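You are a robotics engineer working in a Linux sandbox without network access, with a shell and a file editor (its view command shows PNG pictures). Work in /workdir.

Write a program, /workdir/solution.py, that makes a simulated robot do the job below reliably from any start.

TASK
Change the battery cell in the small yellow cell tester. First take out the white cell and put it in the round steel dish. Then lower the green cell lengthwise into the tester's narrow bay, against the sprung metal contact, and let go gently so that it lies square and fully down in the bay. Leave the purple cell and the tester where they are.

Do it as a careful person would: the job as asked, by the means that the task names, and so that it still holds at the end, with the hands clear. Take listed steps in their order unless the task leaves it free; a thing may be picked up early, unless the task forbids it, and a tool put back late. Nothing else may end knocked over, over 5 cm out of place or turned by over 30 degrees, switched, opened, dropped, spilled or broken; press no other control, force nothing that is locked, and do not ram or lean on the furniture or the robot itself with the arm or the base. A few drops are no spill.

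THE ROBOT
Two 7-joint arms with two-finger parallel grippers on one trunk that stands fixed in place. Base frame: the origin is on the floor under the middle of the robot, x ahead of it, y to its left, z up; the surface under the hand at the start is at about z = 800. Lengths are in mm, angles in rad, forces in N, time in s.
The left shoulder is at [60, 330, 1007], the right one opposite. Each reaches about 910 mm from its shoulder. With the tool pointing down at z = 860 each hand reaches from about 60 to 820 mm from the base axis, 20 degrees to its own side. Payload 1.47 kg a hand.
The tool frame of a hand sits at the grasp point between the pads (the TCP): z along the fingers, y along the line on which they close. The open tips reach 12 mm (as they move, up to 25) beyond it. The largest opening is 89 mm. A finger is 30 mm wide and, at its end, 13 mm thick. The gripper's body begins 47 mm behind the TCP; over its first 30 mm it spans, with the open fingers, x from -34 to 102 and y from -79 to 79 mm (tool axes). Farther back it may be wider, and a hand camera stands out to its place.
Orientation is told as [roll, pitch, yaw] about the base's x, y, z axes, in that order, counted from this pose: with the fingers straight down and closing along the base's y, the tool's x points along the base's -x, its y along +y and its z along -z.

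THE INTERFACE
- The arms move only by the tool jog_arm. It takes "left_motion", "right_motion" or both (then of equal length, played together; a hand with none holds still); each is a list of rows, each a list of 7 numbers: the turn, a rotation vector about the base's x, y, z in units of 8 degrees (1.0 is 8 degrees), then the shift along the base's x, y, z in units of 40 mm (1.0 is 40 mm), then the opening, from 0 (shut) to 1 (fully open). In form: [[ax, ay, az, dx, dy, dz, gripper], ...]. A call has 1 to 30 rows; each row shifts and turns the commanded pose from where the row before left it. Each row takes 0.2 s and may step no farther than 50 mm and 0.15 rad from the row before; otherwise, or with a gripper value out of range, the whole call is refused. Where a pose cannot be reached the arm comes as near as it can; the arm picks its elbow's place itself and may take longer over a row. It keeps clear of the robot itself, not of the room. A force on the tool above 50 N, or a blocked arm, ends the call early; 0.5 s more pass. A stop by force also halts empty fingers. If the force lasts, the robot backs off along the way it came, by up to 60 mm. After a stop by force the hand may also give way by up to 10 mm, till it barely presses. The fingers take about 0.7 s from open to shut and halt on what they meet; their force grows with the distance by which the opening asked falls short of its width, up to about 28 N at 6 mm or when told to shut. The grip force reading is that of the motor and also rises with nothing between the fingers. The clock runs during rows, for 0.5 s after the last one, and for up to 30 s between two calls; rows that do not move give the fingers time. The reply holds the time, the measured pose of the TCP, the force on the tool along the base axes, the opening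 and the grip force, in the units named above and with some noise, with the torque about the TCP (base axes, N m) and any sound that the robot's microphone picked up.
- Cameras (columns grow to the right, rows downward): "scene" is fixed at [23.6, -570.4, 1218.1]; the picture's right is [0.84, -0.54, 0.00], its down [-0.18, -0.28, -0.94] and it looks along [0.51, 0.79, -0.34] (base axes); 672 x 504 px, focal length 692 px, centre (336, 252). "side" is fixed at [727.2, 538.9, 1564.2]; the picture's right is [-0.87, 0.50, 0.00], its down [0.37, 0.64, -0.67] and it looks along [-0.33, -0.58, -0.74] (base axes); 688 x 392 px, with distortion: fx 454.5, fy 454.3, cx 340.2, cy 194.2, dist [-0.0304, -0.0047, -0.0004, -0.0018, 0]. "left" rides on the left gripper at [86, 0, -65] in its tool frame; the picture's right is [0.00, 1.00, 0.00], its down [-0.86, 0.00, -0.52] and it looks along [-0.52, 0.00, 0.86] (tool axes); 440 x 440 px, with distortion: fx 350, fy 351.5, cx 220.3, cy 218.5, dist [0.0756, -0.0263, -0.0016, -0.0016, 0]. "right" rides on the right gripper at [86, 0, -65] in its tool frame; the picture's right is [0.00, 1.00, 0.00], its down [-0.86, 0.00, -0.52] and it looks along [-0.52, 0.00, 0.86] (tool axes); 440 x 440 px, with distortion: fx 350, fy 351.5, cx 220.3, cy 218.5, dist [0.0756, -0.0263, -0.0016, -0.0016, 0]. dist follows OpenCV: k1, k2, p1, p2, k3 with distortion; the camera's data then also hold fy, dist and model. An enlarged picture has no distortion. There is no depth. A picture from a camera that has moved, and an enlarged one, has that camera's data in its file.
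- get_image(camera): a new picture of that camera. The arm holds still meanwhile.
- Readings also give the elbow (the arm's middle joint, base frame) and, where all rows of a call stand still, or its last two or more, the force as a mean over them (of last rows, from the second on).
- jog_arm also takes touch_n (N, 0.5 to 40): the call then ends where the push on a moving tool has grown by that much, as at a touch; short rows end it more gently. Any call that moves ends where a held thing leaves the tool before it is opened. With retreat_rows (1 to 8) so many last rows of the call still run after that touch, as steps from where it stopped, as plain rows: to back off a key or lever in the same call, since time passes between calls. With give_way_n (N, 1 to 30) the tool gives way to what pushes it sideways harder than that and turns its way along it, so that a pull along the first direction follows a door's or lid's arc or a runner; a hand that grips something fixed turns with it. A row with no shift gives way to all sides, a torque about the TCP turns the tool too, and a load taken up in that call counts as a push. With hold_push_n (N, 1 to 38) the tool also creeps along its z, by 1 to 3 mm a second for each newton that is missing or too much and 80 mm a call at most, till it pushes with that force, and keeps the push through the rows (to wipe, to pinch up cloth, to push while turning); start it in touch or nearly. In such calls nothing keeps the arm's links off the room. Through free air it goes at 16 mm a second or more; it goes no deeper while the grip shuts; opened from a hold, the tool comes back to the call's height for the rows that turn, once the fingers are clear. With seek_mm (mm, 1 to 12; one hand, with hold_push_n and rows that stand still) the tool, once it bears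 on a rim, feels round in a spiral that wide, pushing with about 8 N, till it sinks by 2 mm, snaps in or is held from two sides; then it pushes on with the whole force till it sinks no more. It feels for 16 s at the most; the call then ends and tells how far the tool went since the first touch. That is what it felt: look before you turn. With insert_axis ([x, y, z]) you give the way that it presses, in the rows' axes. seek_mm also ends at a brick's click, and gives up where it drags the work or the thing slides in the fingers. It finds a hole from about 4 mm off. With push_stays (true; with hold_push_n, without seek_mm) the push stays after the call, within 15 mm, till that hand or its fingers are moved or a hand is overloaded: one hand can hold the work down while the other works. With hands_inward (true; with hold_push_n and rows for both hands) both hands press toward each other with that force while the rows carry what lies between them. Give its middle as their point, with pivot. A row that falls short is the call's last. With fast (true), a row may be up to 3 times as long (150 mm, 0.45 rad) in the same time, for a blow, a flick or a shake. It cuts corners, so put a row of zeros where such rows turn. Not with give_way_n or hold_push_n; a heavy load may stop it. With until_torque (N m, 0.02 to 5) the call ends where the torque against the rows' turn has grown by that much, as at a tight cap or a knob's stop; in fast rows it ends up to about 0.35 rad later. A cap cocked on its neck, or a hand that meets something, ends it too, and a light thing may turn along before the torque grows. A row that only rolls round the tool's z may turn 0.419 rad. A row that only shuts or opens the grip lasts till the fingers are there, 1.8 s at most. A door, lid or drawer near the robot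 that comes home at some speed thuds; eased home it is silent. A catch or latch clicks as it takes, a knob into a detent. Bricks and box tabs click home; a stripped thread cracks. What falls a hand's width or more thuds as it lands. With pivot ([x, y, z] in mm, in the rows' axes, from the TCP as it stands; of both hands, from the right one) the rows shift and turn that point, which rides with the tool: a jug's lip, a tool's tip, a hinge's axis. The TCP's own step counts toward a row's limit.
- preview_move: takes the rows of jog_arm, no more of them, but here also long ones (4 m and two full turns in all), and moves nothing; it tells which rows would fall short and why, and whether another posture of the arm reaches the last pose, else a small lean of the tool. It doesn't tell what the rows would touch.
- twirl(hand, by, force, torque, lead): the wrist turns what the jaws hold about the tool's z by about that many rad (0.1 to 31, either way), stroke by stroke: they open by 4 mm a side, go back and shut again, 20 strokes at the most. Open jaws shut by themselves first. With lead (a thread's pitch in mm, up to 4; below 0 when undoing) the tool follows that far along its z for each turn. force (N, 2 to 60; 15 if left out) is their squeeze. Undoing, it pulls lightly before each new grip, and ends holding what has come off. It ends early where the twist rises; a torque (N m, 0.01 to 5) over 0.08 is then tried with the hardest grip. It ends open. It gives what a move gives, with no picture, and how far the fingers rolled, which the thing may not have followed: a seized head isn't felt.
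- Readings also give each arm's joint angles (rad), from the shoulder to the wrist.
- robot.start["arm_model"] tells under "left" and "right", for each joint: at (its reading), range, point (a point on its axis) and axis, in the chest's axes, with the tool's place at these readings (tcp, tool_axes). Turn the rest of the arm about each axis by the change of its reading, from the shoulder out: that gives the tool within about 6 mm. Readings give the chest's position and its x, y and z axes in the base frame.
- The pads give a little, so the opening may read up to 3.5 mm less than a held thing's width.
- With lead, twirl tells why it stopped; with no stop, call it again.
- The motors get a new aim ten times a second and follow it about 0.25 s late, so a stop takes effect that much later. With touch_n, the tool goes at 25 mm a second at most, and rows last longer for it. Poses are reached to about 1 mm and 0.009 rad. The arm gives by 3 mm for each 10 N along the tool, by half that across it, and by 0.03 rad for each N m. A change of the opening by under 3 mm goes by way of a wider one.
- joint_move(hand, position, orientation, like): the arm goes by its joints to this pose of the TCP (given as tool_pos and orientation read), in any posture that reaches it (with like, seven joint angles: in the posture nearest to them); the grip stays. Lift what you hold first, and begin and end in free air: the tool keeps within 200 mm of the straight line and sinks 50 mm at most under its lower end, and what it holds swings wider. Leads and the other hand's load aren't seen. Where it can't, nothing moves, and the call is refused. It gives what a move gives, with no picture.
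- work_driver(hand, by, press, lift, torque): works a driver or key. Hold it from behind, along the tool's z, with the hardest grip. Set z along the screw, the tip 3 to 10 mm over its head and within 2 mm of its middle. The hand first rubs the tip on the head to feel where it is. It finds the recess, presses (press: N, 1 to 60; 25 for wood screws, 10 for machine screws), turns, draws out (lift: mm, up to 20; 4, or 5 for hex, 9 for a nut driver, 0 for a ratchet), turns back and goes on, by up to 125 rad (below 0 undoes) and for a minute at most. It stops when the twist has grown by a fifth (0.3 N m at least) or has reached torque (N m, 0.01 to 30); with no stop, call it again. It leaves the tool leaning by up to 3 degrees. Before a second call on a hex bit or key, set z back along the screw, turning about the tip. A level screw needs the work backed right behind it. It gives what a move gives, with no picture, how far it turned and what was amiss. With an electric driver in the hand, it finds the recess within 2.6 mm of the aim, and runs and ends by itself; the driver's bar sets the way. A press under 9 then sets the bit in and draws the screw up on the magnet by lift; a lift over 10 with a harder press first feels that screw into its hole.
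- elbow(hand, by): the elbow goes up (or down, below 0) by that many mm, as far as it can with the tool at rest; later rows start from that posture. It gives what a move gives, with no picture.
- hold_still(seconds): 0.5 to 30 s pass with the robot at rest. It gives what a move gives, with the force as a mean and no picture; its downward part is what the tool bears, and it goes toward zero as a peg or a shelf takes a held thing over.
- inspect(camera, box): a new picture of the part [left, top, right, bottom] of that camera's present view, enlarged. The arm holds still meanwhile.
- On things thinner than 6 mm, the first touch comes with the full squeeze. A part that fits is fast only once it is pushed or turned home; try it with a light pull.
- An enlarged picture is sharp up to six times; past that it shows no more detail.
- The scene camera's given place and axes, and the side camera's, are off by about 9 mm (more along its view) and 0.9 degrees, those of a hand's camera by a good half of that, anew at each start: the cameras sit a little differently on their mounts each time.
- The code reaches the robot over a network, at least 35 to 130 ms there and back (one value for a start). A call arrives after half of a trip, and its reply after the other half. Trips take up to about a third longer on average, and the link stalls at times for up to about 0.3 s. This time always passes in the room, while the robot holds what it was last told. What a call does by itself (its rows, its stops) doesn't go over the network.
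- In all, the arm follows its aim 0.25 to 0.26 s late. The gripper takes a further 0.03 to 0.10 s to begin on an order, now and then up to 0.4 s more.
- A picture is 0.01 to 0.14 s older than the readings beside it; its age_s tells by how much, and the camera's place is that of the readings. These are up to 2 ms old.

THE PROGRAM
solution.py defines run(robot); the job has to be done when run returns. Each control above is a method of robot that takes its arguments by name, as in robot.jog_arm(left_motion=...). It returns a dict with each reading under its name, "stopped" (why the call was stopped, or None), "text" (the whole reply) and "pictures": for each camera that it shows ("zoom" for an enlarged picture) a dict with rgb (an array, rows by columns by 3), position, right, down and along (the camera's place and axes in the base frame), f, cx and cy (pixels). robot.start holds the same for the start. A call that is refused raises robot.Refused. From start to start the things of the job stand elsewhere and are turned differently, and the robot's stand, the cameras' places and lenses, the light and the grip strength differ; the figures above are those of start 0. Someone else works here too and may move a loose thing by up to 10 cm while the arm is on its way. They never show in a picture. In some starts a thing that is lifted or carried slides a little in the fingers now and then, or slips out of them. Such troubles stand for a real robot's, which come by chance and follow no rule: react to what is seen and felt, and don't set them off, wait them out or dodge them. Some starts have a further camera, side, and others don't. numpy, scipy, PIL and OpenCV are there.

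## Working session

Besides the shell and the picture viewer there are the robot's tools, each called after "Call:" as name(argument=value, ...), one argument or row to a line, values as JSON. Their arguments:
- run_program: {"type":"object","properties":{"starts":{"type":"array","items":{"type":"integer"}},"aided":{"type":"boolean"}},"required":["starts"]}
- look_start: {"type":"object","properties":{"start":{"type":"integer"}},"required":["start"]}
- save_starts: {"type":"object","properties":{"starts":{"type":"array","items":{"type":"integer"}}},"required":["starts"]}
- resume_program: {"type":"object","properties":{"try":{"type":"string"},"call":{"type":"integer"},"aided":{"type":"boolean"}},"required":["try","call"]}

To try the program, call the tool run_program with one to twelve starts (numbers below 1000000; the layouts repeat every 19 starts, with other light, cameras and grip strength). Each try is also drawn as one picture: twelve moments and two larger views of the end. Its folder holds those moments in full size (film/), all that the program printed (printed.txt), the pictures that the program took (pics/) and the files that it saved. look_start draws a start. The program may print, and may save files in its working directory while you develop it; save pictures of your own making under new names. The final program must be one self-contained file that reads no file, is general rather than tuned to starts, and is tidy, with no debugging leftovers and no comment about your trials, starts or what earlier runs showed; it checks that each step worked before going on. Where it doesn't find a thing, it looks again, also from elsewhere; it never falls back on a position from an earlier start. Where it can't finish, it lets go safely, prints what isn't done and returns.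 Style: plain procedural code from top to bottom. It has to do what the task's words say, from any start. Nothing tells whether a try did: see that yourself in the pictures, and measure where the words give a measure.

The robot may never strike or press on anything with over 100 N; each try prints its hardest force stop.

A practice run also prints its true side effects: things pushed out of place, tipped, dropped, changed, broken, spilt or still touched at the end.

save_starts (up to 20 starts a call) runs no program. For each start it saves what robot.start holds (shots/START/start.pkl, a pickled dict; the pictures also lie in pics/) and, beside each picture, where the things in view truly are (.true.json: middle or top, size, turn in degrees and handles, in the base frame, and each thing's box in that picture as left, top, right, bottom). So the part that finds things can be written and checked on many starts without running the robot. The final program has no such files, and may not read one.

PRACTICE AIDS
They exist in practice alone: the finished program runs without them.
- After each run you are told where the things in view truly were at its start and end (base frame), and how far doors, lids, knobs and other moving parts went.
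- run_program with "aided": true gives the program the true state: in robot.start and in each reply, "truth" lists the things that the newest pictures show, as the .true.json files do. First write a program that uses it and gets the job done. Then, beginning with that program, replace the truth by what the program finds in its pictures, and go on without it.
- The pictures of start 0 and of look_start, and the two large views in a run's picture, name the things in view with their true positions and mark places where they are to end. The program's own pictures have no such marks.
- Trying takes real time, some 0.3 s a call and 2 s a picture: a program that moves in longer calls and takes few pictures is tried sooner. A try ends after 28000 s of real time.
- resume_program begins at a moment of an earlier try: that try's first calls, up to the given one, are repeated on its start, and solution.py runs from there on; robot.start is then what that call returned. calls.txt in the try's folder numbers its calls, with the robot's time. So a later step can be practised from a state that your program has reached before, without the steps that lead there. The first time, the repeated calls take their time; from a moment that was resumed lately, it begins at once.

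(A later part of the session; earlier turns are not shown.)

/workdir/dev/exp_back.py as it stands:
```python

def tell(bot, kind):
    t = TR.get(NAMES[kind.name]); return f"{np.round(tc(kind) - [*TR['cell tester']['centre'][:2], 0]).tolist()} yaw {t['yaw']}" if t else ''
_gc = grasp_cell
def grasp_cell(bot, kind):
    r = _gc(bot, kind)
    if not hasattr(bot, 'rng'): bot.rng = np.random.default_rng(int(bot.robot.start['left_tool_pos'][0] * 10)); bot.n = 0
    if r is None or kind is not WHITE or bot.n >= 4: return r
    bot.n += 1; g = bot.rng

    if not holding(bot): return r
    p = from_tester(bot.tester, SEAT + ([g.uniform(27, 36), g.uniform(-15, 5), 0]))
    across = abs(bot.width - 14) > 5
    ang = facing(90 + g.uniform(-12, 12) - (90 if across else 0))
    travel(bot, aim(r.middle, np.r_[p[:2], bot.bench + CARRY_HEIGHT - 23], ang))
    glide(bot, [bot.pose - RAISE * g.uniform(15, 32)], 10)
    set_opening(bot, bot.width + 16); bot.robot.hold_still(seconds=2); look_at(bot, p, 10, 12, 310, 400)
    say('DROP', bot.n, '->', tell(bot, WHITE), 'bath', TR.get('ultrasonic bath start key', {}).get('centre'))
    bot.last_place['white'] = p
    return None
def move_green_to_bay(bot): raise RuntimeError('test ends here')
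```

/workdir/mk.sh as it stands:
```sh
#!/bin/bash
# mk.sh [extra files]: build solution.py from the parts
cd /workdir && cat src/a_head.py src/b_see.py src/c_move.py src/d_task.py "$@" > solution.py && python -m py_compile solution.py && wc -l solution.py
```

Call:
run_program(
  starts=[9,36,28],
  aided=true,
)

```text
start 9: the program ran to its end; ended at 446 s after 195 calls; force stops 0; side effects: none; picture: runs/029_start9/film.png
truly, at the start (base frame, mm): white battery cell middle [689.0, 121.0, 823.0], turned -90.0 degrees; dish top [439.0, -63.0, 814.0], turned -162.0 degrees; green battery cell middle [581.0, 37.0, 807.0], turned 152.0 degrees; tester bay top [669.0, 121.0, 816.0], turned -90.0 degrees; kitchen scale tare button middle [514.0, 335.0, 819.0], slid to -0.0 (shut 0.0, open 2.0); kitchen scale middle [600.0, 390.0, 809.0], turned -90.0 degrees; steel parts dish middle [439.0, -63.0, 821.0], turned -162.0 degrees; grey resin ball cup middle [620.0, 220.0, 806.0], turned -90.0 degrees; sprung contact middle [669.0, 145.0, 824.0], slid to -0.0 (shut 0.0, open 5.0); white resin ball cup middle [700.0, 230.0, 806.0], turned -90.0 degrees; cell tester key middle [638.0, 92.0, 818.0], slid to -0.0 (shut 0.0, open 2.0); cell tester middle [660.0, 120.0, 814.0], turned -90.0 degrees; curing time dial middle [772.0, 265.0, 826.0], turned to 0.0 degrees (shut 0.0, open 180.0); curing box start key middle [778.0, 320.0, 825.0], slid to -0.0 (shut 0.0, open 2.0); curing box lid middle [863.0, 320.0, 975.0], turned to -0.0 degrees (shut 0.0, open 100.0); gamepad back shell middle [525.0, 637.0, 821.0], turned -90.0 degrees
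truly, at the end (base frame, mm): white battery cell middle [689.0, 121.0, 823.0], turned -90.0 degrees; dish top [439.0, -63.0, 814.0], turned -162.0 degrees; green battery cell middle [499.0, 151.0, 807.0], turned 152.0 degrees; tester bay top [669.0, 121.0, 816.0], turned -90.0 degrees; steel parts dish middle [439.0, -63.0, 821.0], turned -162.0 degrees; cell tester key middle [638.0, 92.0, 818.0], slid to -0.0 (shut 0.0, open 2.0); purple battery cell middle [659.0, 0.0, 807.0], turned -90.0 degrees; sprung contact middle [669.0, 145.0, 824.0], slid to -0.0 (shut 0.0, open 5.0); cell tester middle [660.0, 120.0, 814.0], turned -90.0 degrees; grey resin ball cup middle [620.0, 220.0, 806.0], turned -90.0 degrees; lab beaker middle [710.0, -145.0, 847.0], turned -90.0 degrees; kitchen scale tare button middle [514.0, 335.0, 819.0], slid to -0.0 (shut 0.0, open 2.0); white resin ball cup middle [700.0, 230.0, 806.0], turned -90.0 degrees; curing time dial middle [772.0, 265.0, 826.0], turned to 0.0 degrees (shut 0.0, open 180.0)
truly, parts that move: kitchen scale tare button slides from 0 (shut) to 2 (open) mm: -0 at the start, -0 to -0 on the way, -0 at the end; sprung contact slides from 0 (shut) to 5 (open) mm: -0 at the start, -0 to -0 on the way, -0 at the end; cell tester key slides from 0 (shut) to 2 (open) mm: -0 at the start, -0 to -0 on the way, -0 at the end; curing time dial turns from 0 (shut) to 180 (open) degrees: 0 at the start, 0 to 0 on the way, 0 at the end; curing box start key slides from 0 (shut) to 2 (open) mm: -0 at the start, -0 to -0 on the way, -0 at the end; curing box lid turns from 0 (shut) to 100 (open) degrees: -0 at the start, -0 to -0 on the way, -0 at the end; ultrasonic bath start key slides from 0 (shut) to 2 (open) mm: -0 at the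 start, -0 to -0 on the way, -0 at the end
74 cal [669.2, 94.3, 816.2, 0.1] 10
134 stop move_white_to_dish/carry/glide short [-17.8  32.1  -2.2] w 0.1 SLIP
134 DEPTH 19.0 DROPPED [[-0.1, -0.0, 19.5], [0.1, 0.3, 19.9]]
193 DEPTH 19.0 held [[-0.9, -0.1, 18.8], [-1.0, 0.7, 18.8], [-1.2, -0.1, 18.4], [-1.4, 0.2, 18.4]]
201 stop move_white_to_dish/set_down/lower short [0.5 0.6 3.4] w 13.7 
255 DEPTH 19.0 DROPPED [[-0.4, -0.2, 19.2]]
255 stop find_cell/travel/glide short [   1.7   -0.4 -110.9] w 0.0 SLIP
307 DEPTH 23.0 held [[-0.3, -0.3, 23.6], [0.3, -0.1, 24.2], [-0.2, 0.0, 24.0], [-0.1, -0.1, 23.5]]
372 DEPTH 19.0 held [[0.4, 0.0, 19.1], [0.8, -0.1, 18.9], [0.4, 0.0, 19.8], [-0.4, 0.1, 19.9]]
432 stop move_white_to_dish/carry/glide short [ 1.8 -1.4 -0.7] w 0.0 SLIP
432 DEPTH 23.0 DROPPED [[0.3, -0.5, 22.9]]
Not done: put the white cell in the dish; seat the green cell in the tester's bay (test ends here).
446 end 52

start 36: the program ran to its end; ended at 386 s after 204 calls; force stops 0; side effects: none; picture: runs/029_start36/film.png
truly, at the start (base frame, mm): white battery cell middle [689.0, 171.0, 823.0], turned -90.0 degrees; dish top [493.0, -61.0, 814.0], turned -17.0 degrees; green battery cell middle [473.0, 68.0, 807.0], turned 32.0 degrees; tester bay top [669.0, 171.0, 816.0], turned -90.0 degrees; kitchen scale tare button middle [514.0, 385.0, 819.0], slid to -0.0 (shut 0.0, open 2.0); steel parts dish middle [493.0, -61.0, 821.0], turned -17.0 degrees; grey resin ball cup middle [620.0, 270.0, 806.0], turned -90.0 degrees; cell tester key middle [638.0, 142.0, 818.0], slid to -0.0 (shut 0.0, open 2.0); sprung contact middle [669.0, 195.0, 824.0], slid to -0.0 (shut 0.0, open 5.0); kitchen scale middle [600.0, 440.0, 809.0], turned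 -90.0 degrees; cell tester middle [660.0, 170.0, 814.0], turned -90.0 degrees; white resin ball cup middle [700.0, 280.0, 806.0], turned -90.0 degrees; purple battery cell middle [659.0, 50.0, 807.0], turned -90.0 degrees; lab beaker middle [710.0, -95.0, 847.0], turned -90.0 degrees; curing time dial middle [772.0, 315.0, 826.0], turned to 0.0 degrees (shut 0.0, open 180.0)
truly, at the end (base frame, mm): white battery cell middle [689.0, 171.0, 823.0], turned -90.0 degrees; dish top [493.0, -61.0, 814.0], turned -17.0 degrees; green battery cell middle [491.0, 151.0, 807.0], turned -92.0 degrees; tester bay top [669.0, 171.0, 816.0], turned -90.0 degrees; steel parts dish middle [493.0, -61.0, 821.0], turned -17.0 degrees; cell tester key middle [638.0, 142.0, 818.0], slid to -0.0 (shut 0.0, open 2.0); purple battery cell middle [659.0, 50.0, 807.0], turned -90.0 degrees; cell tester middle [660.0, 170.0, 814.0], turned -90.0 degrees; sprung contact middle [669.0, 195.0, 824.0], slid to -0.0 (shut 0.0, open 5.0); lab beaker middle [710.0, -95.0, 847.0], turned -90.0 degrees; grey resin ball cup middle [620.0, 270.0, 806.0], turned -90.0 degrees; ultrasonic bath start key middle [818.0, 40.0, 867.0], slid to -0.0 (shut 0.0, open 2.0); white resin ball cup middle [700.0, 280.0, 806.0], turned -90.0 degrees; kitchen scale tare button middle [514.0, 385.0, 819.0], slid to -0.0 (shut 0.0, open 2.0)
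truly, parts that move: kitchen scale tare button slides from 0 (shut) to 2 (open) mm: -0 at the start, -0 to -0 on the way, -0 at the end; cell tester key slides from 0 (shut) to 2 (open) mm: -0 at the start, -0 to -0 on the way, -0 at the end; sprung contact slides from 0 (shut) to 5 (open) mm: -0 at the start, -0 to -0 on the way, -0 at the end; curing time dial turns from 0 (shut) to 180 (open) degrees: 0 at the start, 0 to 0 on the way, 0 at the end; ultrasonic bath start key slides from 0 (shut) to 2 (open) mm: -0 at the start, -0 to -0 on the way, -0 at the end; curing box start key slides from 0 (shut) to 2 (open) mm: -0 at the start, -0 to -0 on the way, -0 at the end; ultrasonic bath lid turns from 0 (shut) to 105 (open) degrees: 105 at the start, 105 to 105 on the way, 105 at the end
74 cal [669.1, 144.3, 815.9, -0.1] 10
111 exam 15 green [473.1  67.7 807. ] None
154 DEPTH 19.0 held [[0.5, -0.3, 18.7], [0.4, -0.0, 23.2], [1.1, 0.3, 23.3], [0.4, -0.3, 23.3]]
158 stop move_white_to_dish/set_down/lower short [ 0.4 -1.2 13.7] w 0.0 SLIP
196 DEPTH 19.0 held [[0.7, 0.0, 18.7], [0.5, -0.3, 18.7], [0.2, -0.1, 18.3], [0.3, -0.2, 18.8]]
243 DEPTH 19.0 held [[0.4, 0.3, 19.2], [0.1, 0.5, 19.7], [-0.2, 0.5, 19.4], [-0.4, -0.5, 19.9]]
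292 DEPTH 23.0 held [[0.6, -0.2, 23.0], [1.0, -0.0, 23.6], [1.0, 0.3, 23.4], [0.1, 0.4, 23.0]]
340 DEPTH 19.0 held [[-1.1, 0.2, 18.7], [-0.9, -0.4, 18.1], [-0.3, -0.4, 18.4], [-0.8, 0.2, 18.2]]
380 stop move_white_to_dish/carry/glide short [ -1.3 -47.3  -3.2] w 0.1 SLIP
380 DEPTH 23.0 DROPPED [[-0.5, 0.0, 23.0]]
Not done: put the white cell in the dish; seat the green cell in the tester's bay (test ends here).
386 end 60

start 28: the program ran to its end; ended at 456 s after 201 calls; force stops 0; side effects: none; picture: runs/029_start28/film.png
truly, at the start (base frame, mm): white battery cell middle [689.0, 121.0, 823.0], turned -90.0 degrees; dish top [439.0, -63.0, 814.0], turned -162.0 degrees; green battery cell middle [581.0, 37.0, 807.0], turned 152.0 degrees; tester bay top [669.0, 121.0, 816.0], turned -90.0 degrees; kitchen scale tare button middle [514.0, 335.0, 819.0], slid to -0.0 (shut 0.0, open 2.0); steel parts dish middle [439.0, -63.0, 821.0], turned -162.0 degrees; grey resin ball cup middle [620.0, 220.0, 806.0], turned -90.0 degrees; kitchen scale middle [600.0, 390.0, 809.0], turned -90.0 degrees; sprung contact middle [669.0, 145.0, 824.0], slid to -0.0 (shut 0.0, open 5.0); cell tester key middle [638.0, 92.0, 818.0], slid to -0.0 (shut 0.0, open 2.0); cell tester middle [660.0, 120.0, 814.0], turned -90.0 degrees; white resin ball cup middle [700.0, 230.0, 806.0], turned -90.0 degrees; purple battery cell middle [659.0, 0.0, 807.0], turned -90.0 degrees; curing time dial middle [772.0, 265.0, 826.0], turned to 0.0 degrees (shut 0.0, open 180.0); lab beaker middle [710.0, -145.0, 847.0], turned -90.0 degrees
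truly, at the end (base frame, mm): white battery cell middle [689.0, 121.0, 823.0], turned -90.0 degrees; dish top [439.0, -63.0, 814.0], turned -162.0 degrees; green battery cell middle [500.0, 150.0, 807.0], turned 153.0 degrees; tester bay top [669.0, 121.0, 816.0], turned -90.0 degrees; steel parts dish middle [439.0, -63.0, 821.0], turned -162.0 degrees; cell tester key middle [638.0, 92.0, 818.0], slid to -0.0 (shut 0.0, open 2.0); purple battery cell middle [659.0, 0.0, 807.0], turned -90.0 degrees; sprung contact middle [669.0, 145.0, 824.0], slid to -0.0 (shut 0.0, open 5.0); cell tester middle [660.0, 120.0, 814.0], turned -90.0 degrees; grey resin ball cup middle [620.0, 220.0, 806.0], turned -90.0 degrees; lab beaker middle [710.0, -145.0, 847.0], turned -90.0 degrees; kitchen scale tare button middle [514.0, 335.0, 819.0], slid to -0.0 (shut 0.0, open 2.0); white resin ball cup middle [700.0, 230.0, 806.0], turned -90.0 degrees; ultrasonic bath start key middle [818.0, -10.0, 867.0], slid to -0.0 (shut 0.0, open 2.0); curing time dial middle [772.0, 265.0, 826.0], turned to 0.0 degrees (shut 0.0, open 180.0)
truly, parts that move: kitchen scale tare button slides from 0 (shut) to 2 (open) mm: -0 at the start, -0 to -0 on the way, -0 at the end; sprung contact slides from 0 (shut) to 5 (open) mm: -0 at the start, -0 to -0 on the way, -0 at the end; cell tester key slides from 0 (shut) to 2 (open) mm: -0 at the start, -0 to -0 on the way, -0 at the end; curing time dial turns from 0 (shut) to 180 (open) degrees: 0 at the start, 0 to 0 on the way, 0 at the end; ultrasonic bath start key slides from 0 (shut) to 2 (open) mm: -0 at the start, -0 to -0 on the way, -0 at the end; curing box start key slides from 0 (shut) to 2 (open) mm: -0 at the start, -0 to -0 on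 the way, -0 at the end; curing box lid turns from 0 (shut) to 100 (open) degrees: -0 at the start, -0 to -0 on the way, -0 at the end; ultrasonic bath lid turns from 0 (shut) to 105 (open) degrees: 105 at the start, 105 to 105 on the way, 105 at the end
73 cal [669.3, 94.3, 816.1, 0.0] 10
136 DEPTH 19.0 held [[-0.8, -0.4, 19.4], [-0.3, -0.3, 20.3], [-0.7, 0.5, 20.7], [-0.3, 0.5, 21.1]]
196 stop move_white_to_dish/carry/glide short [ 0.2 -6.6 -1.2] w 0.3 SLIP
196 DEPTH 19.0 DROPPED [[0.2, 0.0, 18.9]]
252 DEPTH 19.0 held [[-0.3, 0.1, 19.3], [-1.2, -0.5, 20.7], [-1.3, 0.2, 20.6], [-1.4, 0.0, 19.9]]
314 stop move_white_to_dish/carry/glide short [ 0.9 -0.6  0.6] w 0.1 SLIP
314 DEPTH 23.0 DROPPED [[-0.4, 0.4, 22.8]]
367 DEPTH 19.0 held [[1.3, 0.2, 19.3], [0.9, 0.2, 19.3], [1.4, -0.1, 19.5], [0.5, -0.2, 19.7]]
432 DEPTH 23.0 held [[0.5, 0.1, 23.0], [-0.2, 0.4, 23.3], [0.3, -0.2, 22.6], [-0.3, 0.4, 22.7]]
Not done: put the white cell in the dish; seat the green cell in the tester's bay (test ends here).
456 end 54
```

```bash
cd /workdir && cp -r src dev/src_v2b && sed -i 's/bot.n >= 4/bot.n >= 3/' dev/exp_back.py && ./mk.sh dev/wrap.py dev/exp_back.py
```

```text
1075 solution.py
```

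Call:
run_program(
  starts=[2,4,5,6],
  aided=true,
)

```text
start 2: the program ran to its end; ended at 152 s after 74 calls; force stops 0; side effects: none; picture: runs/030_start2/film.png
truly, at the start (base frame, mm): white battery cell middle [739.0, 221.0, 823.0], turned -90.0 degrees; dish top [408.0, 56.0, 814.0], turned -56.0 degrees; green battery cell middle [627.0, 162.0, 807.0], turned 16.0 degrees; tester bay top [719.0, 221.0, 816.0], turned -90.0 degrees; steel parts dish middle [408.0, 56.0, 821.0], turned -56.0 degrees; kitchen scale tare button middle [564.0, 435.0, 819.0], slid to -0.0 (shut 0.0, open 2.0); grey resin ball cup middle [670.0, 320.0, 806.0], turned -90.0 degrees; cell tester key middle [688.0, 192.0, 818.0], slid to -0.0 (shut 0.0, open 2.0)
truly, at the end (base frame, mm): white battery cell middle [962.0, 298.0, 807.0], turned -71.0 degrees; dish top [408.0, 56.0, 814.0], turned -56.0 degrees; green battery cell middle [627.0, 162.0, 807.0], turned 16.0 degrees; tester bay top [719.0, 221.0, 816.0], turned -90.0 degrees; steel parts dish middle [408.0, 56.0, 821.0], turned -56.0 degrees; purple battery cell middle [709.0, 100.0, 807.0], turned -90.0 degrees; cell tester key middle [688.0, 192.0, 818.0], slid to -0.0 (shut 0.0, open 2.0); lab beaker middle [760.0, -45.0, 847.0], turned -90.0 degrees; cell tester middle [710.0, 220.0, 814.0], turned -90.0 degrees; sprung contact middle [719.0, 245.0, 824.0], slid to -0.0 (shut 0.0, open 5.0); grey resin ball cup middle [670.0, 320.0, 806.0], turned -90.0 degrees; ultrasonic bath start key middle [868.0, 90.0, 867.0], slid to -0.0 (shut 0.0, open 2.0)
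truly, parts that move: kitchen scale tare button slides from 0 (shut) to 2 (open) mm: -0 at the start, -0 to -0 on the way, -0 at the end; cell tester key slides from 0 (shut) to 2 (open) mm: -0 at the start, -0 to -0 on the way, -0 at the end; sprung contact slides from 0 (shut) to 5 (open) mm: -0 at the start, -0 to -0 on the way, -0 at the end; ultrasonic bath start key slides from 0 (shut) to 2 (open) mm: -0 at the start, -0 to -0 on the way, -0 at the end; curing time dial turns from 0 (shut) to 180 (open) degrees: 0 at the start, 0 to 0 on the way, 0 at the end; curing box start key slides from 0 (shut) to 2 (open) mm: -0 at the start, -0 to -0 on the way, -0 at the end; curing box lid turns from 0 (shut) to 100 (open) degrees: -0 at the start, -0 to -0 on the way, -0 at the end; ultrasonic bath lid turns from 0 (shut) to 105 (open) degrees: 105 at the start, 105 to 105 on the way, 105 at the end
72 cal [719.3, 194.2, 816.1, -0.0] 10
129 DROP 1 -> [252.0, 78.0, 807.0] yaw -71.0 bath [868.0, 90.0, 867.0]
135 stop examine/travel/glide short [-1.3 -0.1 22. ] w 88.1 
Not done: put the white cell in the dish; seat the green cell in the tester's bay (the cell lies where the hand can't get at it).
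152 end 21

start 4: the program ran to its end; ended at 339 s after 160 calls; force stops 0; side effects: none; picture: runs/030_start4/film.png
truly, at the start (base frame, mm): white battery cell middle [689.0, 171.0, 823.0], turned -90.0 degrees; dish top [455.0, -116.0, 814.0], turned -100.0 degrees; green battery cell middle [565.0, 81.0, 807.0], turned 142.0 degrees; tester bay top [669.0, 171.0, 816.0], turned -90.0 degrees; steel parts dish middle [455.0, -116.0, 821.0], turned -100.0 degrees; kitchen scale tare button middle [514.0, 385.0, 819.0], slid to -0.0 (shut 0.0, open 2.0); lab beaker middle [710.0, -95.0, 847.0], turned -90.0 degrees; cell tester key middle [638.0, 142.0, 818.0], slid to -0.0 (shut 0.0, open 2.0); grey resin ball cup middle [620.0, 270.0, 806.0], turned -90.0 degrees; purple battery cell middle [659.0, 50.0, 807.0], turned -90.0 degrees; sprung contact middle [669.0, 195.0, 824.0], slid to -0.0 (shut 0.0, open 5.0); cell tester middle [660.0, 170.0, 814.0], turned -90.0 degrees
truly, at the end (base frame, mm): white battery cell middle [455.0, -126.0, 821.0], turned 90.0 degrees; dish top [455.0, -116.0, 814.0], turned -100.0 degrees; green battery cell middle [565.0, 81.0, 807.0], turned 142.0 degrees; tester bay top [669.0, 171.0, 816.0], turned -90.0 degrees; steel parts dish middle [455.0, -116.0, 821.0], turned -100.0 degrees; cell tester key middle [638.0, 142.0, 818.0], slid to -0.0 (shut 0.0, open 2.0); purple battery cell middle [659.0, 50.0, 807.0], turned -90.0 degrees; cell tester middle [660.0, 170.0, 814.0], turned -90.0 degrees; sprung contact middle [669.0, 195.0, 824.0], slid to -0.0 (shut 0.0, open 5.0); lab beaker middle [710.0, -95.0, 847.0], turned -90.0 degrees; grey resin ball cup middle [620.0, 270.0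, 806.0], turned -90.0 degrees; ultrasonic bath start key middle [818.0, 40.0, 867.0], slid to -0.0 (shut 0.0, open 2.0); white resin ball cup middle [700.0, 280.0, 806.0], turned -90.0 degrees; kitchen scale tare button middle [514.0, 385.0, 819.0], slid to -0.0 (shut 0.0, open 2.0)
truly, parts that move: kitchen scale tare button slides from 0 (shut) to 2 (open) mm: -0 at the start, -0 to -0 on the way, -0 at the end; cell tester key slides from 0 (shut) to 2 (open) mm: -0 at the start, -0 to -0 on the way, -0 at the end; sprung contact slides from 0 (shut) to 5 (open) mm: -0 at the start, -0 to -0 on the way, -0 at the end; ultrasonic bath start key slides from 0 (shut) to 2 (open) mm: -0 at the start, -0 to -0 on the way, -0 at the end; curing time dial turns from 0 (shut) to 180 (open) degrees: 0 at the start, 0 to 0 on the way, 0 at the end; curing box start key slides from 0 (shut) to 2 (open) mm: -0 at the start, -0 to -0 on the way, -0 at the end; curing box lid turns from 0 (shut) to 100 (open) degrees: -0 at the start, -0 to -0 on the way, -0 at the end; ultrasonic bath lid turns from 0 (shut) to 105 (open) degrees: 105 at the start, 105 to 105 on the way, 105 at the end
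74 cal [669.3, 144.3, 815.8, -0.1] 10
134 DROP 1 -> [131.0, -10.0, 807.0] yaw -93.0 bath [818.0, 40.0, 867.0]
145 grasp (270, 6, 60, 20.0) [787.5 161.  827.4   0.  -26.6  -2.8]
170 drawn True [-47.6   1.6]
170 grip None 58.7
187 grasp (0, 12, 22, 23.0) [745.  176.  829.5   0.    1.5  87.3]
201 grip ('[11.4  0.  23. ]', False) 13.8
215 DROP 2 -> [154.0, -3.0, 807.0] yaw -97.0 bath [818.0, 40.0, 867.0]
225 grasp (270, -11, 60, 20.0) [796.1 169.9 821.    0.  -22.9  -6.7]
225    room 3 -5.4
240 stop grasp_cell/grasp_cell/lower short [ 1.2 -0.9  3.9] w 59.5 
242 drawn False [-16.2   0.9]
242 grip ('[-8.   0.  23.6]', False) 48.3
259 DROP 3 -> [72.0, 48.0, 807.0] yaw 44.0 bath [818.0, 40.0, 867.0]
282 grip None 29.9
300 grasp (0, 12, 22, 23.0) [729.2 143.7 829.8   0.    0.   45.9]
309 grip ('[12.   0.  22.7]', False) 14.1
Not done: seat the green cell in the tester's bay (test ends here).
339 end 41

start 5: the program ran to its end; ended at 389 s after 174 calls; force stops 0; side effects: none; picture: runs/030_start5/film.png
truly, at the start (base frame, mm): white battery cell middle [689.0, 172.0, 823.0], turned -90.0 degrees; dish top [338.0, -69.0, 814.0], turned 84.0 degrees; green battery cell middle [552.0, 133.0, 807.0], turned -72.0 degrees; tester bay top [669.0, 172.0, 816.0], turned -90.0 degrees; kitchen scale tare button middle [514.0, 385.0, 819.0], slid to -0.0 (shut 0.0, open 2.0); steel parts dish middle [338.0, -69.0, 821.0], turned 84.0 degrees; grey resin ball cup middle [620.0, 270.0, 806.0], turned -90.0 degrees; cell tester key middle [638.0, 142.0, 818.0], slid to -0.0 (shut 0.0, open 2.0); sprung contact middle [669.0, 195.0, 824.0], slid to -0.0 (shut 0.0, open 5.0); kitchen scale middle [600.0, 440.0, 809.0], turned -90.0 degrees; cell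 tester middle [660.0, 170.0, 814.0], turned -90.0 degrees; white resin ball cup middle [700.0, 280.0, 806.0], turned -90.0 degrees; purple battery cell middle [659.0, 50.0, 807.0], turned -90.0 degrees; lab beaker middle [710.0, -95.0, 847.0], turned -90.0 degrees
truly, at the end (base frame, mm): white battery cell middle [825.0, 257.0, 807.0], turned -16.0 degrees; dish top [338.0, -69.0, 814.0], turned 84.0 degrees; green battery cell middle [552.0, 133.0, 807.0], turned -72.0 degrees; tester bay top [669.0, 171.0, 816.0], turned -90.0 degrees; cell tester key middle [638.0, 142.0, 818.0], slid to -0.0 (shut 0.0, open 2.0); purple battery cell middle [659.0, 50.0, 807.0], turned -90.0 degrees; steel parts dish middle [338.0, -69.0, 821.0], turned 84.0 degrees; cell tester middle [660.0, 170.0, 814.0], turned -90.0 degrees; sprung contact middle [669.0, 195.0, 824.0], slid to -0.0 (shut 0.0, open 5.0); lab beaker middle [710.0, -95.0, 847.0], turned -90.0 degrees; grey resin ball cup middle [620.0, 270.0, 806.0], turned -90.0 degrees; ultrasonic bath start key middle [822.0, 35.0, 867.0], slid to -0.0 (shut 0.0, open 2.0); white resin ball cup middle [700.0, 280.0, 806.0], turned -90.0 degrees; kitchen scale tare button middle [514.0, 385.0, 819.0], slid to -0.0 (shut 0.0, open 2.0)
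truly, parts that move: kitchen scale tare button slides from 0 (shut) to 2 (open) mm: -0 at the start, -0 to -0 on the way, -0 at the end; cell tester key slides from 0 (shut) to 2 (open) mm: -0 at the start, -0 to -0 on the way, -0 at the end; sprung contact slides from 0 (shut) to 5 (open) mm: -0 at the start, -0 to -0 on the way, -0 at the end; ultrasonic bath start key slides from 0 (shut) to 2 (open) mm: -0 at the start, -0 to -0 on the way, -0 at the end; curing time dial turns from 0 (shut) to 180 (open) degrees: 0 at the start, 0 to 0 on the way, 0 at the end; curing box start key slides from 0 (shut) to 2 (open) mm: -0 at the start, -0 to -0 on the way, -0 at the end; curing box lid turns from 0 (shut) to 100 (open) degrees: -0 at the start, -0 to -0 on the way, -0 at the end; ultrasonic bath lid turns from 0 (shut) to 105 (open) degrees: 105 at the start, 104.7 to 105 on the way, 104.7 at the end
72 cal [669.3, 144.5, 816.1, 0.0] 10
134 DROP 1 -> [152.0, -16.0, 807.0] yaw -95.0 bath [818.0, 40.0, 867.0]
144 grasp (255, -6, 60, 20.0) [798.6 159.9 822.3   0.  -26.8 340.2]
144    room 2 -8.1
166 stop grasp_cell/grasp_cell/lower short [ 0.1 -0.1  3.1] w 59.6 
167 stop grasp_cell/grasp_cell/set_opening short [-0.3  1.5  7.1] w 0.0 SLIP
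169 grip None 59.4
195 grasp (270, -6, 60, 20.0) [802.4 133.8 822.4   0.  -26.2  -0.5]
195    room -5 -10.8
209 stop grasp_cell/grasp_cell/lower short [-0.8 -1.8  1.4] w 59.5 
209 grip None 59.5
222 grasp (270, -11, 60, 20.0) [798.9 133.8 821.5   0.  -22.3  -0.5]
222    room -9 -6.9
238 stop grasp_cell/grasp_cell/lower short [0.9 0.5 3.5] w 59.9 
248 drawn True [-76.5   0.4]
248 grip None 57.2
272 grasp (270, -11, 60, 20.0) [745.1 134.9 827.2   0.    0.   -0.4]
290 grip ('[-11.1   0.   20.3]', False) 50.2
308 DROP 2 -> [135.0, 85.0, 807.0] yaw -37.0 bath [822.0, 35.0, 867.0]
320 grasp (270, -11, 60, 20.0) [785.2 242.9 823.9   0.  -14.   52.9]
320    room -10 0.8
334 stop grasp_cell/grasp_cell/lower short [-2.2 -4.5 18.2] w 59.9 
334 grip None 59.9
349 grasp (255, -11, 60, 20.0) [781.1 244.8 822.3   0.  -19.5  37.9]
349    room -2 -10.4
364 stop grasp_cell/grasp_cell/lower short [0.  0.2 2.1] w 60.1 
368 grip None 59.9
Not done: put the white cell in the dish; seat the green cell in the tester's bay (the cell lies where the hand can't get at it).
390 end 47

start 6: the program ran to its end; ended at 494 s after 220 calls; force stops 0; side effects: none; picture: runs/030_start6/film.png
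truly, at the start (base frame, mm): white battery cell middle [739.0, 221.0, 823.0], turned -90.0 degrees; dish top [528.0, -62.0, 814.0], turned -26.0 degrees; green battery cell middle [629.0, 185.0, 807.0], turned -170.0 degrees; tester bay top [719.0, 221.0, 816.0], turned -90.0 degrees; steel parts dish middle [528.0, -62.0, 821.0], turned -26.0 degrees; kitchen scale tare button middle [564.0, 435.0, 819.0], slid to -0.0 (shut 0.0, open 2.0); lab beaker middle [760.0, -45.0, 847.0], turned -90.0 degrees; purple battery cell middle [709.0, 100.0, 807.0], turned -90.0 degrees; grey resin ball cup middle [670.0, 320.0, 806.0], turned -90.0 degrees; kitchen scale middle [650.0, 490.0, 809.0], turned -90.0 degrees; cell tester key middle [688.0, 192.0, 818.0], slid to -0.0 (shut 0.0, open 2.0); sprung contact middle [719.0, 245.0, 824.0], slid to -0.0 (shut 0.0, open 5.0); cell tester middle [710.0, 220.0, 814.0], turned -90.0 degrees
truly, at the end (base frame, mm): white battery cell middle [530.0, -63.0, 821.0], turned 0.0 degrees; dish top [528.0, -62.0, 814.0], turned -26.0 degrees; green battery cell middle [629.0, 185.0, 807.0], turned -170.0 degrees; tester bay top [719.0, 221.0, 816.0], turned -90.0 degrees; steel parts dish middle [528.0, -62.0, 821.0], turned -26.0 degrees; purple battery cell middle [709.0, 100.0, 807.0], turned -90.0 degrees; cell tester key middle [688.0, 192.0, 818.0], slid to -0.0 (shut 0.0, open 2.0); lab beaker middle [760.0, -45.0, 847.0], turned -90.0 degrees; cell tester middle [710.0, 220.0, 814.0], turned -90.0 degrees; sprung contact middle [719.0, 245.0, 824.0], slid to -0.0 (shut 0.0, open 5.0); grey resin ball cup middle [670.0, 320.0, 806.0], turned -90.0 degrees; ultrasonic bath start key middle [871.0, 87.0, 867.0], slid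 to -0.0 (shut 0.0, open 2.0)
truly, parts that move: kitchen scale tare button slides from 0 (shut) to 2 (open) mm: -0 at the start, -0 to -0 on the way, -0 at the end; cell tester key slides from 0 (shut) to 2 (open) mm: -0 at the start, -0 to -0 on the way, -0 at the end; sprung contact slides from 0 (shut) to 5 (open) mm: -0 at the start, -0 to -0 on the way, -0 at the end; ultrasonic bath start key slides from 0 (shut) to 2 (open) mm: -0 at the start, -0 to -0 on the way, -0 at the end; curing time dial turns from 0 (shut) to 180 (open) degrees: 0 at the start, 0 to 0 on the way, 0 at the end; curing box start key slides from 0 (shut) to 2 (open) mm: -0 at the start, -0 to -0 on the way, -0 at the end; curing box lid turns from 0 (shut) to 100 (open) degrees: -0 at the start, -0 to -0 on the way, -0 at the end; ultrasonic bath lid turns from 0 (shut) to 105 (open) degrees: 105 at the start, 105 to 105 on the way, 105 at the end
81 cal [719.5, 194.2, 815.8, 0.1] 10
141 DROP 1 -> [150.0, -31.0, 807.0] yaw -92.0 bath [868.0, 90.0, 867.0]
155 exam 21 white [862.6 188.6 806.8] ('match 0.70 level True err', '[ 1.   0.1 -0.2]', 'slope 0.0')
155 grasp (270, -6, 60, 20.0) [846.6 189.7 822.    0.  -26.8  -2.4]
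155    room -4 -5.3
171 stop grasp_cell/grasp_cell/lower short [1.5 0.1 3.1] w 59.3 
182 drawn True [-69.4   3.9]
182 grip None 57.7
206 grasp (270, 0, 60, 20.0) [800.5 193.5 826.5   0.   -9.9  -1.4]
223 grip ('[-0.6  0.  19.8]', False) 49.9
237 DROP 2 -> [153.0, -16.0, 807.0] yaw -90.0 bath [869.0, 90.0, 867.0]
250 grasp (255, -6, 60, 20.0) [848.8 208.6 822.    0.  -26.8 344.9]
250    room 2 -7.4
273 stop grasp_cell/grasp_cell/lower short [-1.   0.5  3. ] w 60.1 
275 stop grasp_cell/grasp_cell/set_opening short [0.1 3.3 6.9] w 0.1 UNREACHED
277 grip None 59.5
280 stop find_cell/travel/glide short [-0.7 -2.  -7.6] w 59.5 UNREACHED
307 exam 34 white [866.9 182.6 806.8] ('match 0.67 level True err', '[ 0.3  0.5 -0.2]', 'slope 0.0')
307 grasp (270, -6, 60, 20.0) [850.9 184.  822.    0.  -26.7  -2.1]
307    room -4 -5.8
323 stop grasp_cell/grasp_cell/lower short [-0.5  0.6  3.1] w 59.7 
334 drawn True [-73.4   5.8]
334 grip None 57.9
358 grasp (270, 0, 60, 20.0) [807.9 188.7 826.4   0.  -11.8  -1.3]
374 grip ('[ 0.1  0.  20.2]', False) 50.4
388 DROP 3 -> [108.0, -18.0, 807.0] yaw -94.0 bath [871.0, 87.0, 867.0]
399 grasp (270, -6, 60, 20.0) [808.4 204.1 825.3   0.  -10.9  -3.6]
423 drawn True [-45.5   1.8]
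423 grip None 59.0
443 grasp (270, 0, 60, 20.0) [783.5 206.2 826.8   0.   -5.   -3.8]
464 grip ('[-0.3 -0.  20. ]', False) 50.0
Not done: seat the green cell in the tester's bay (test ends here).
494 end 49
```

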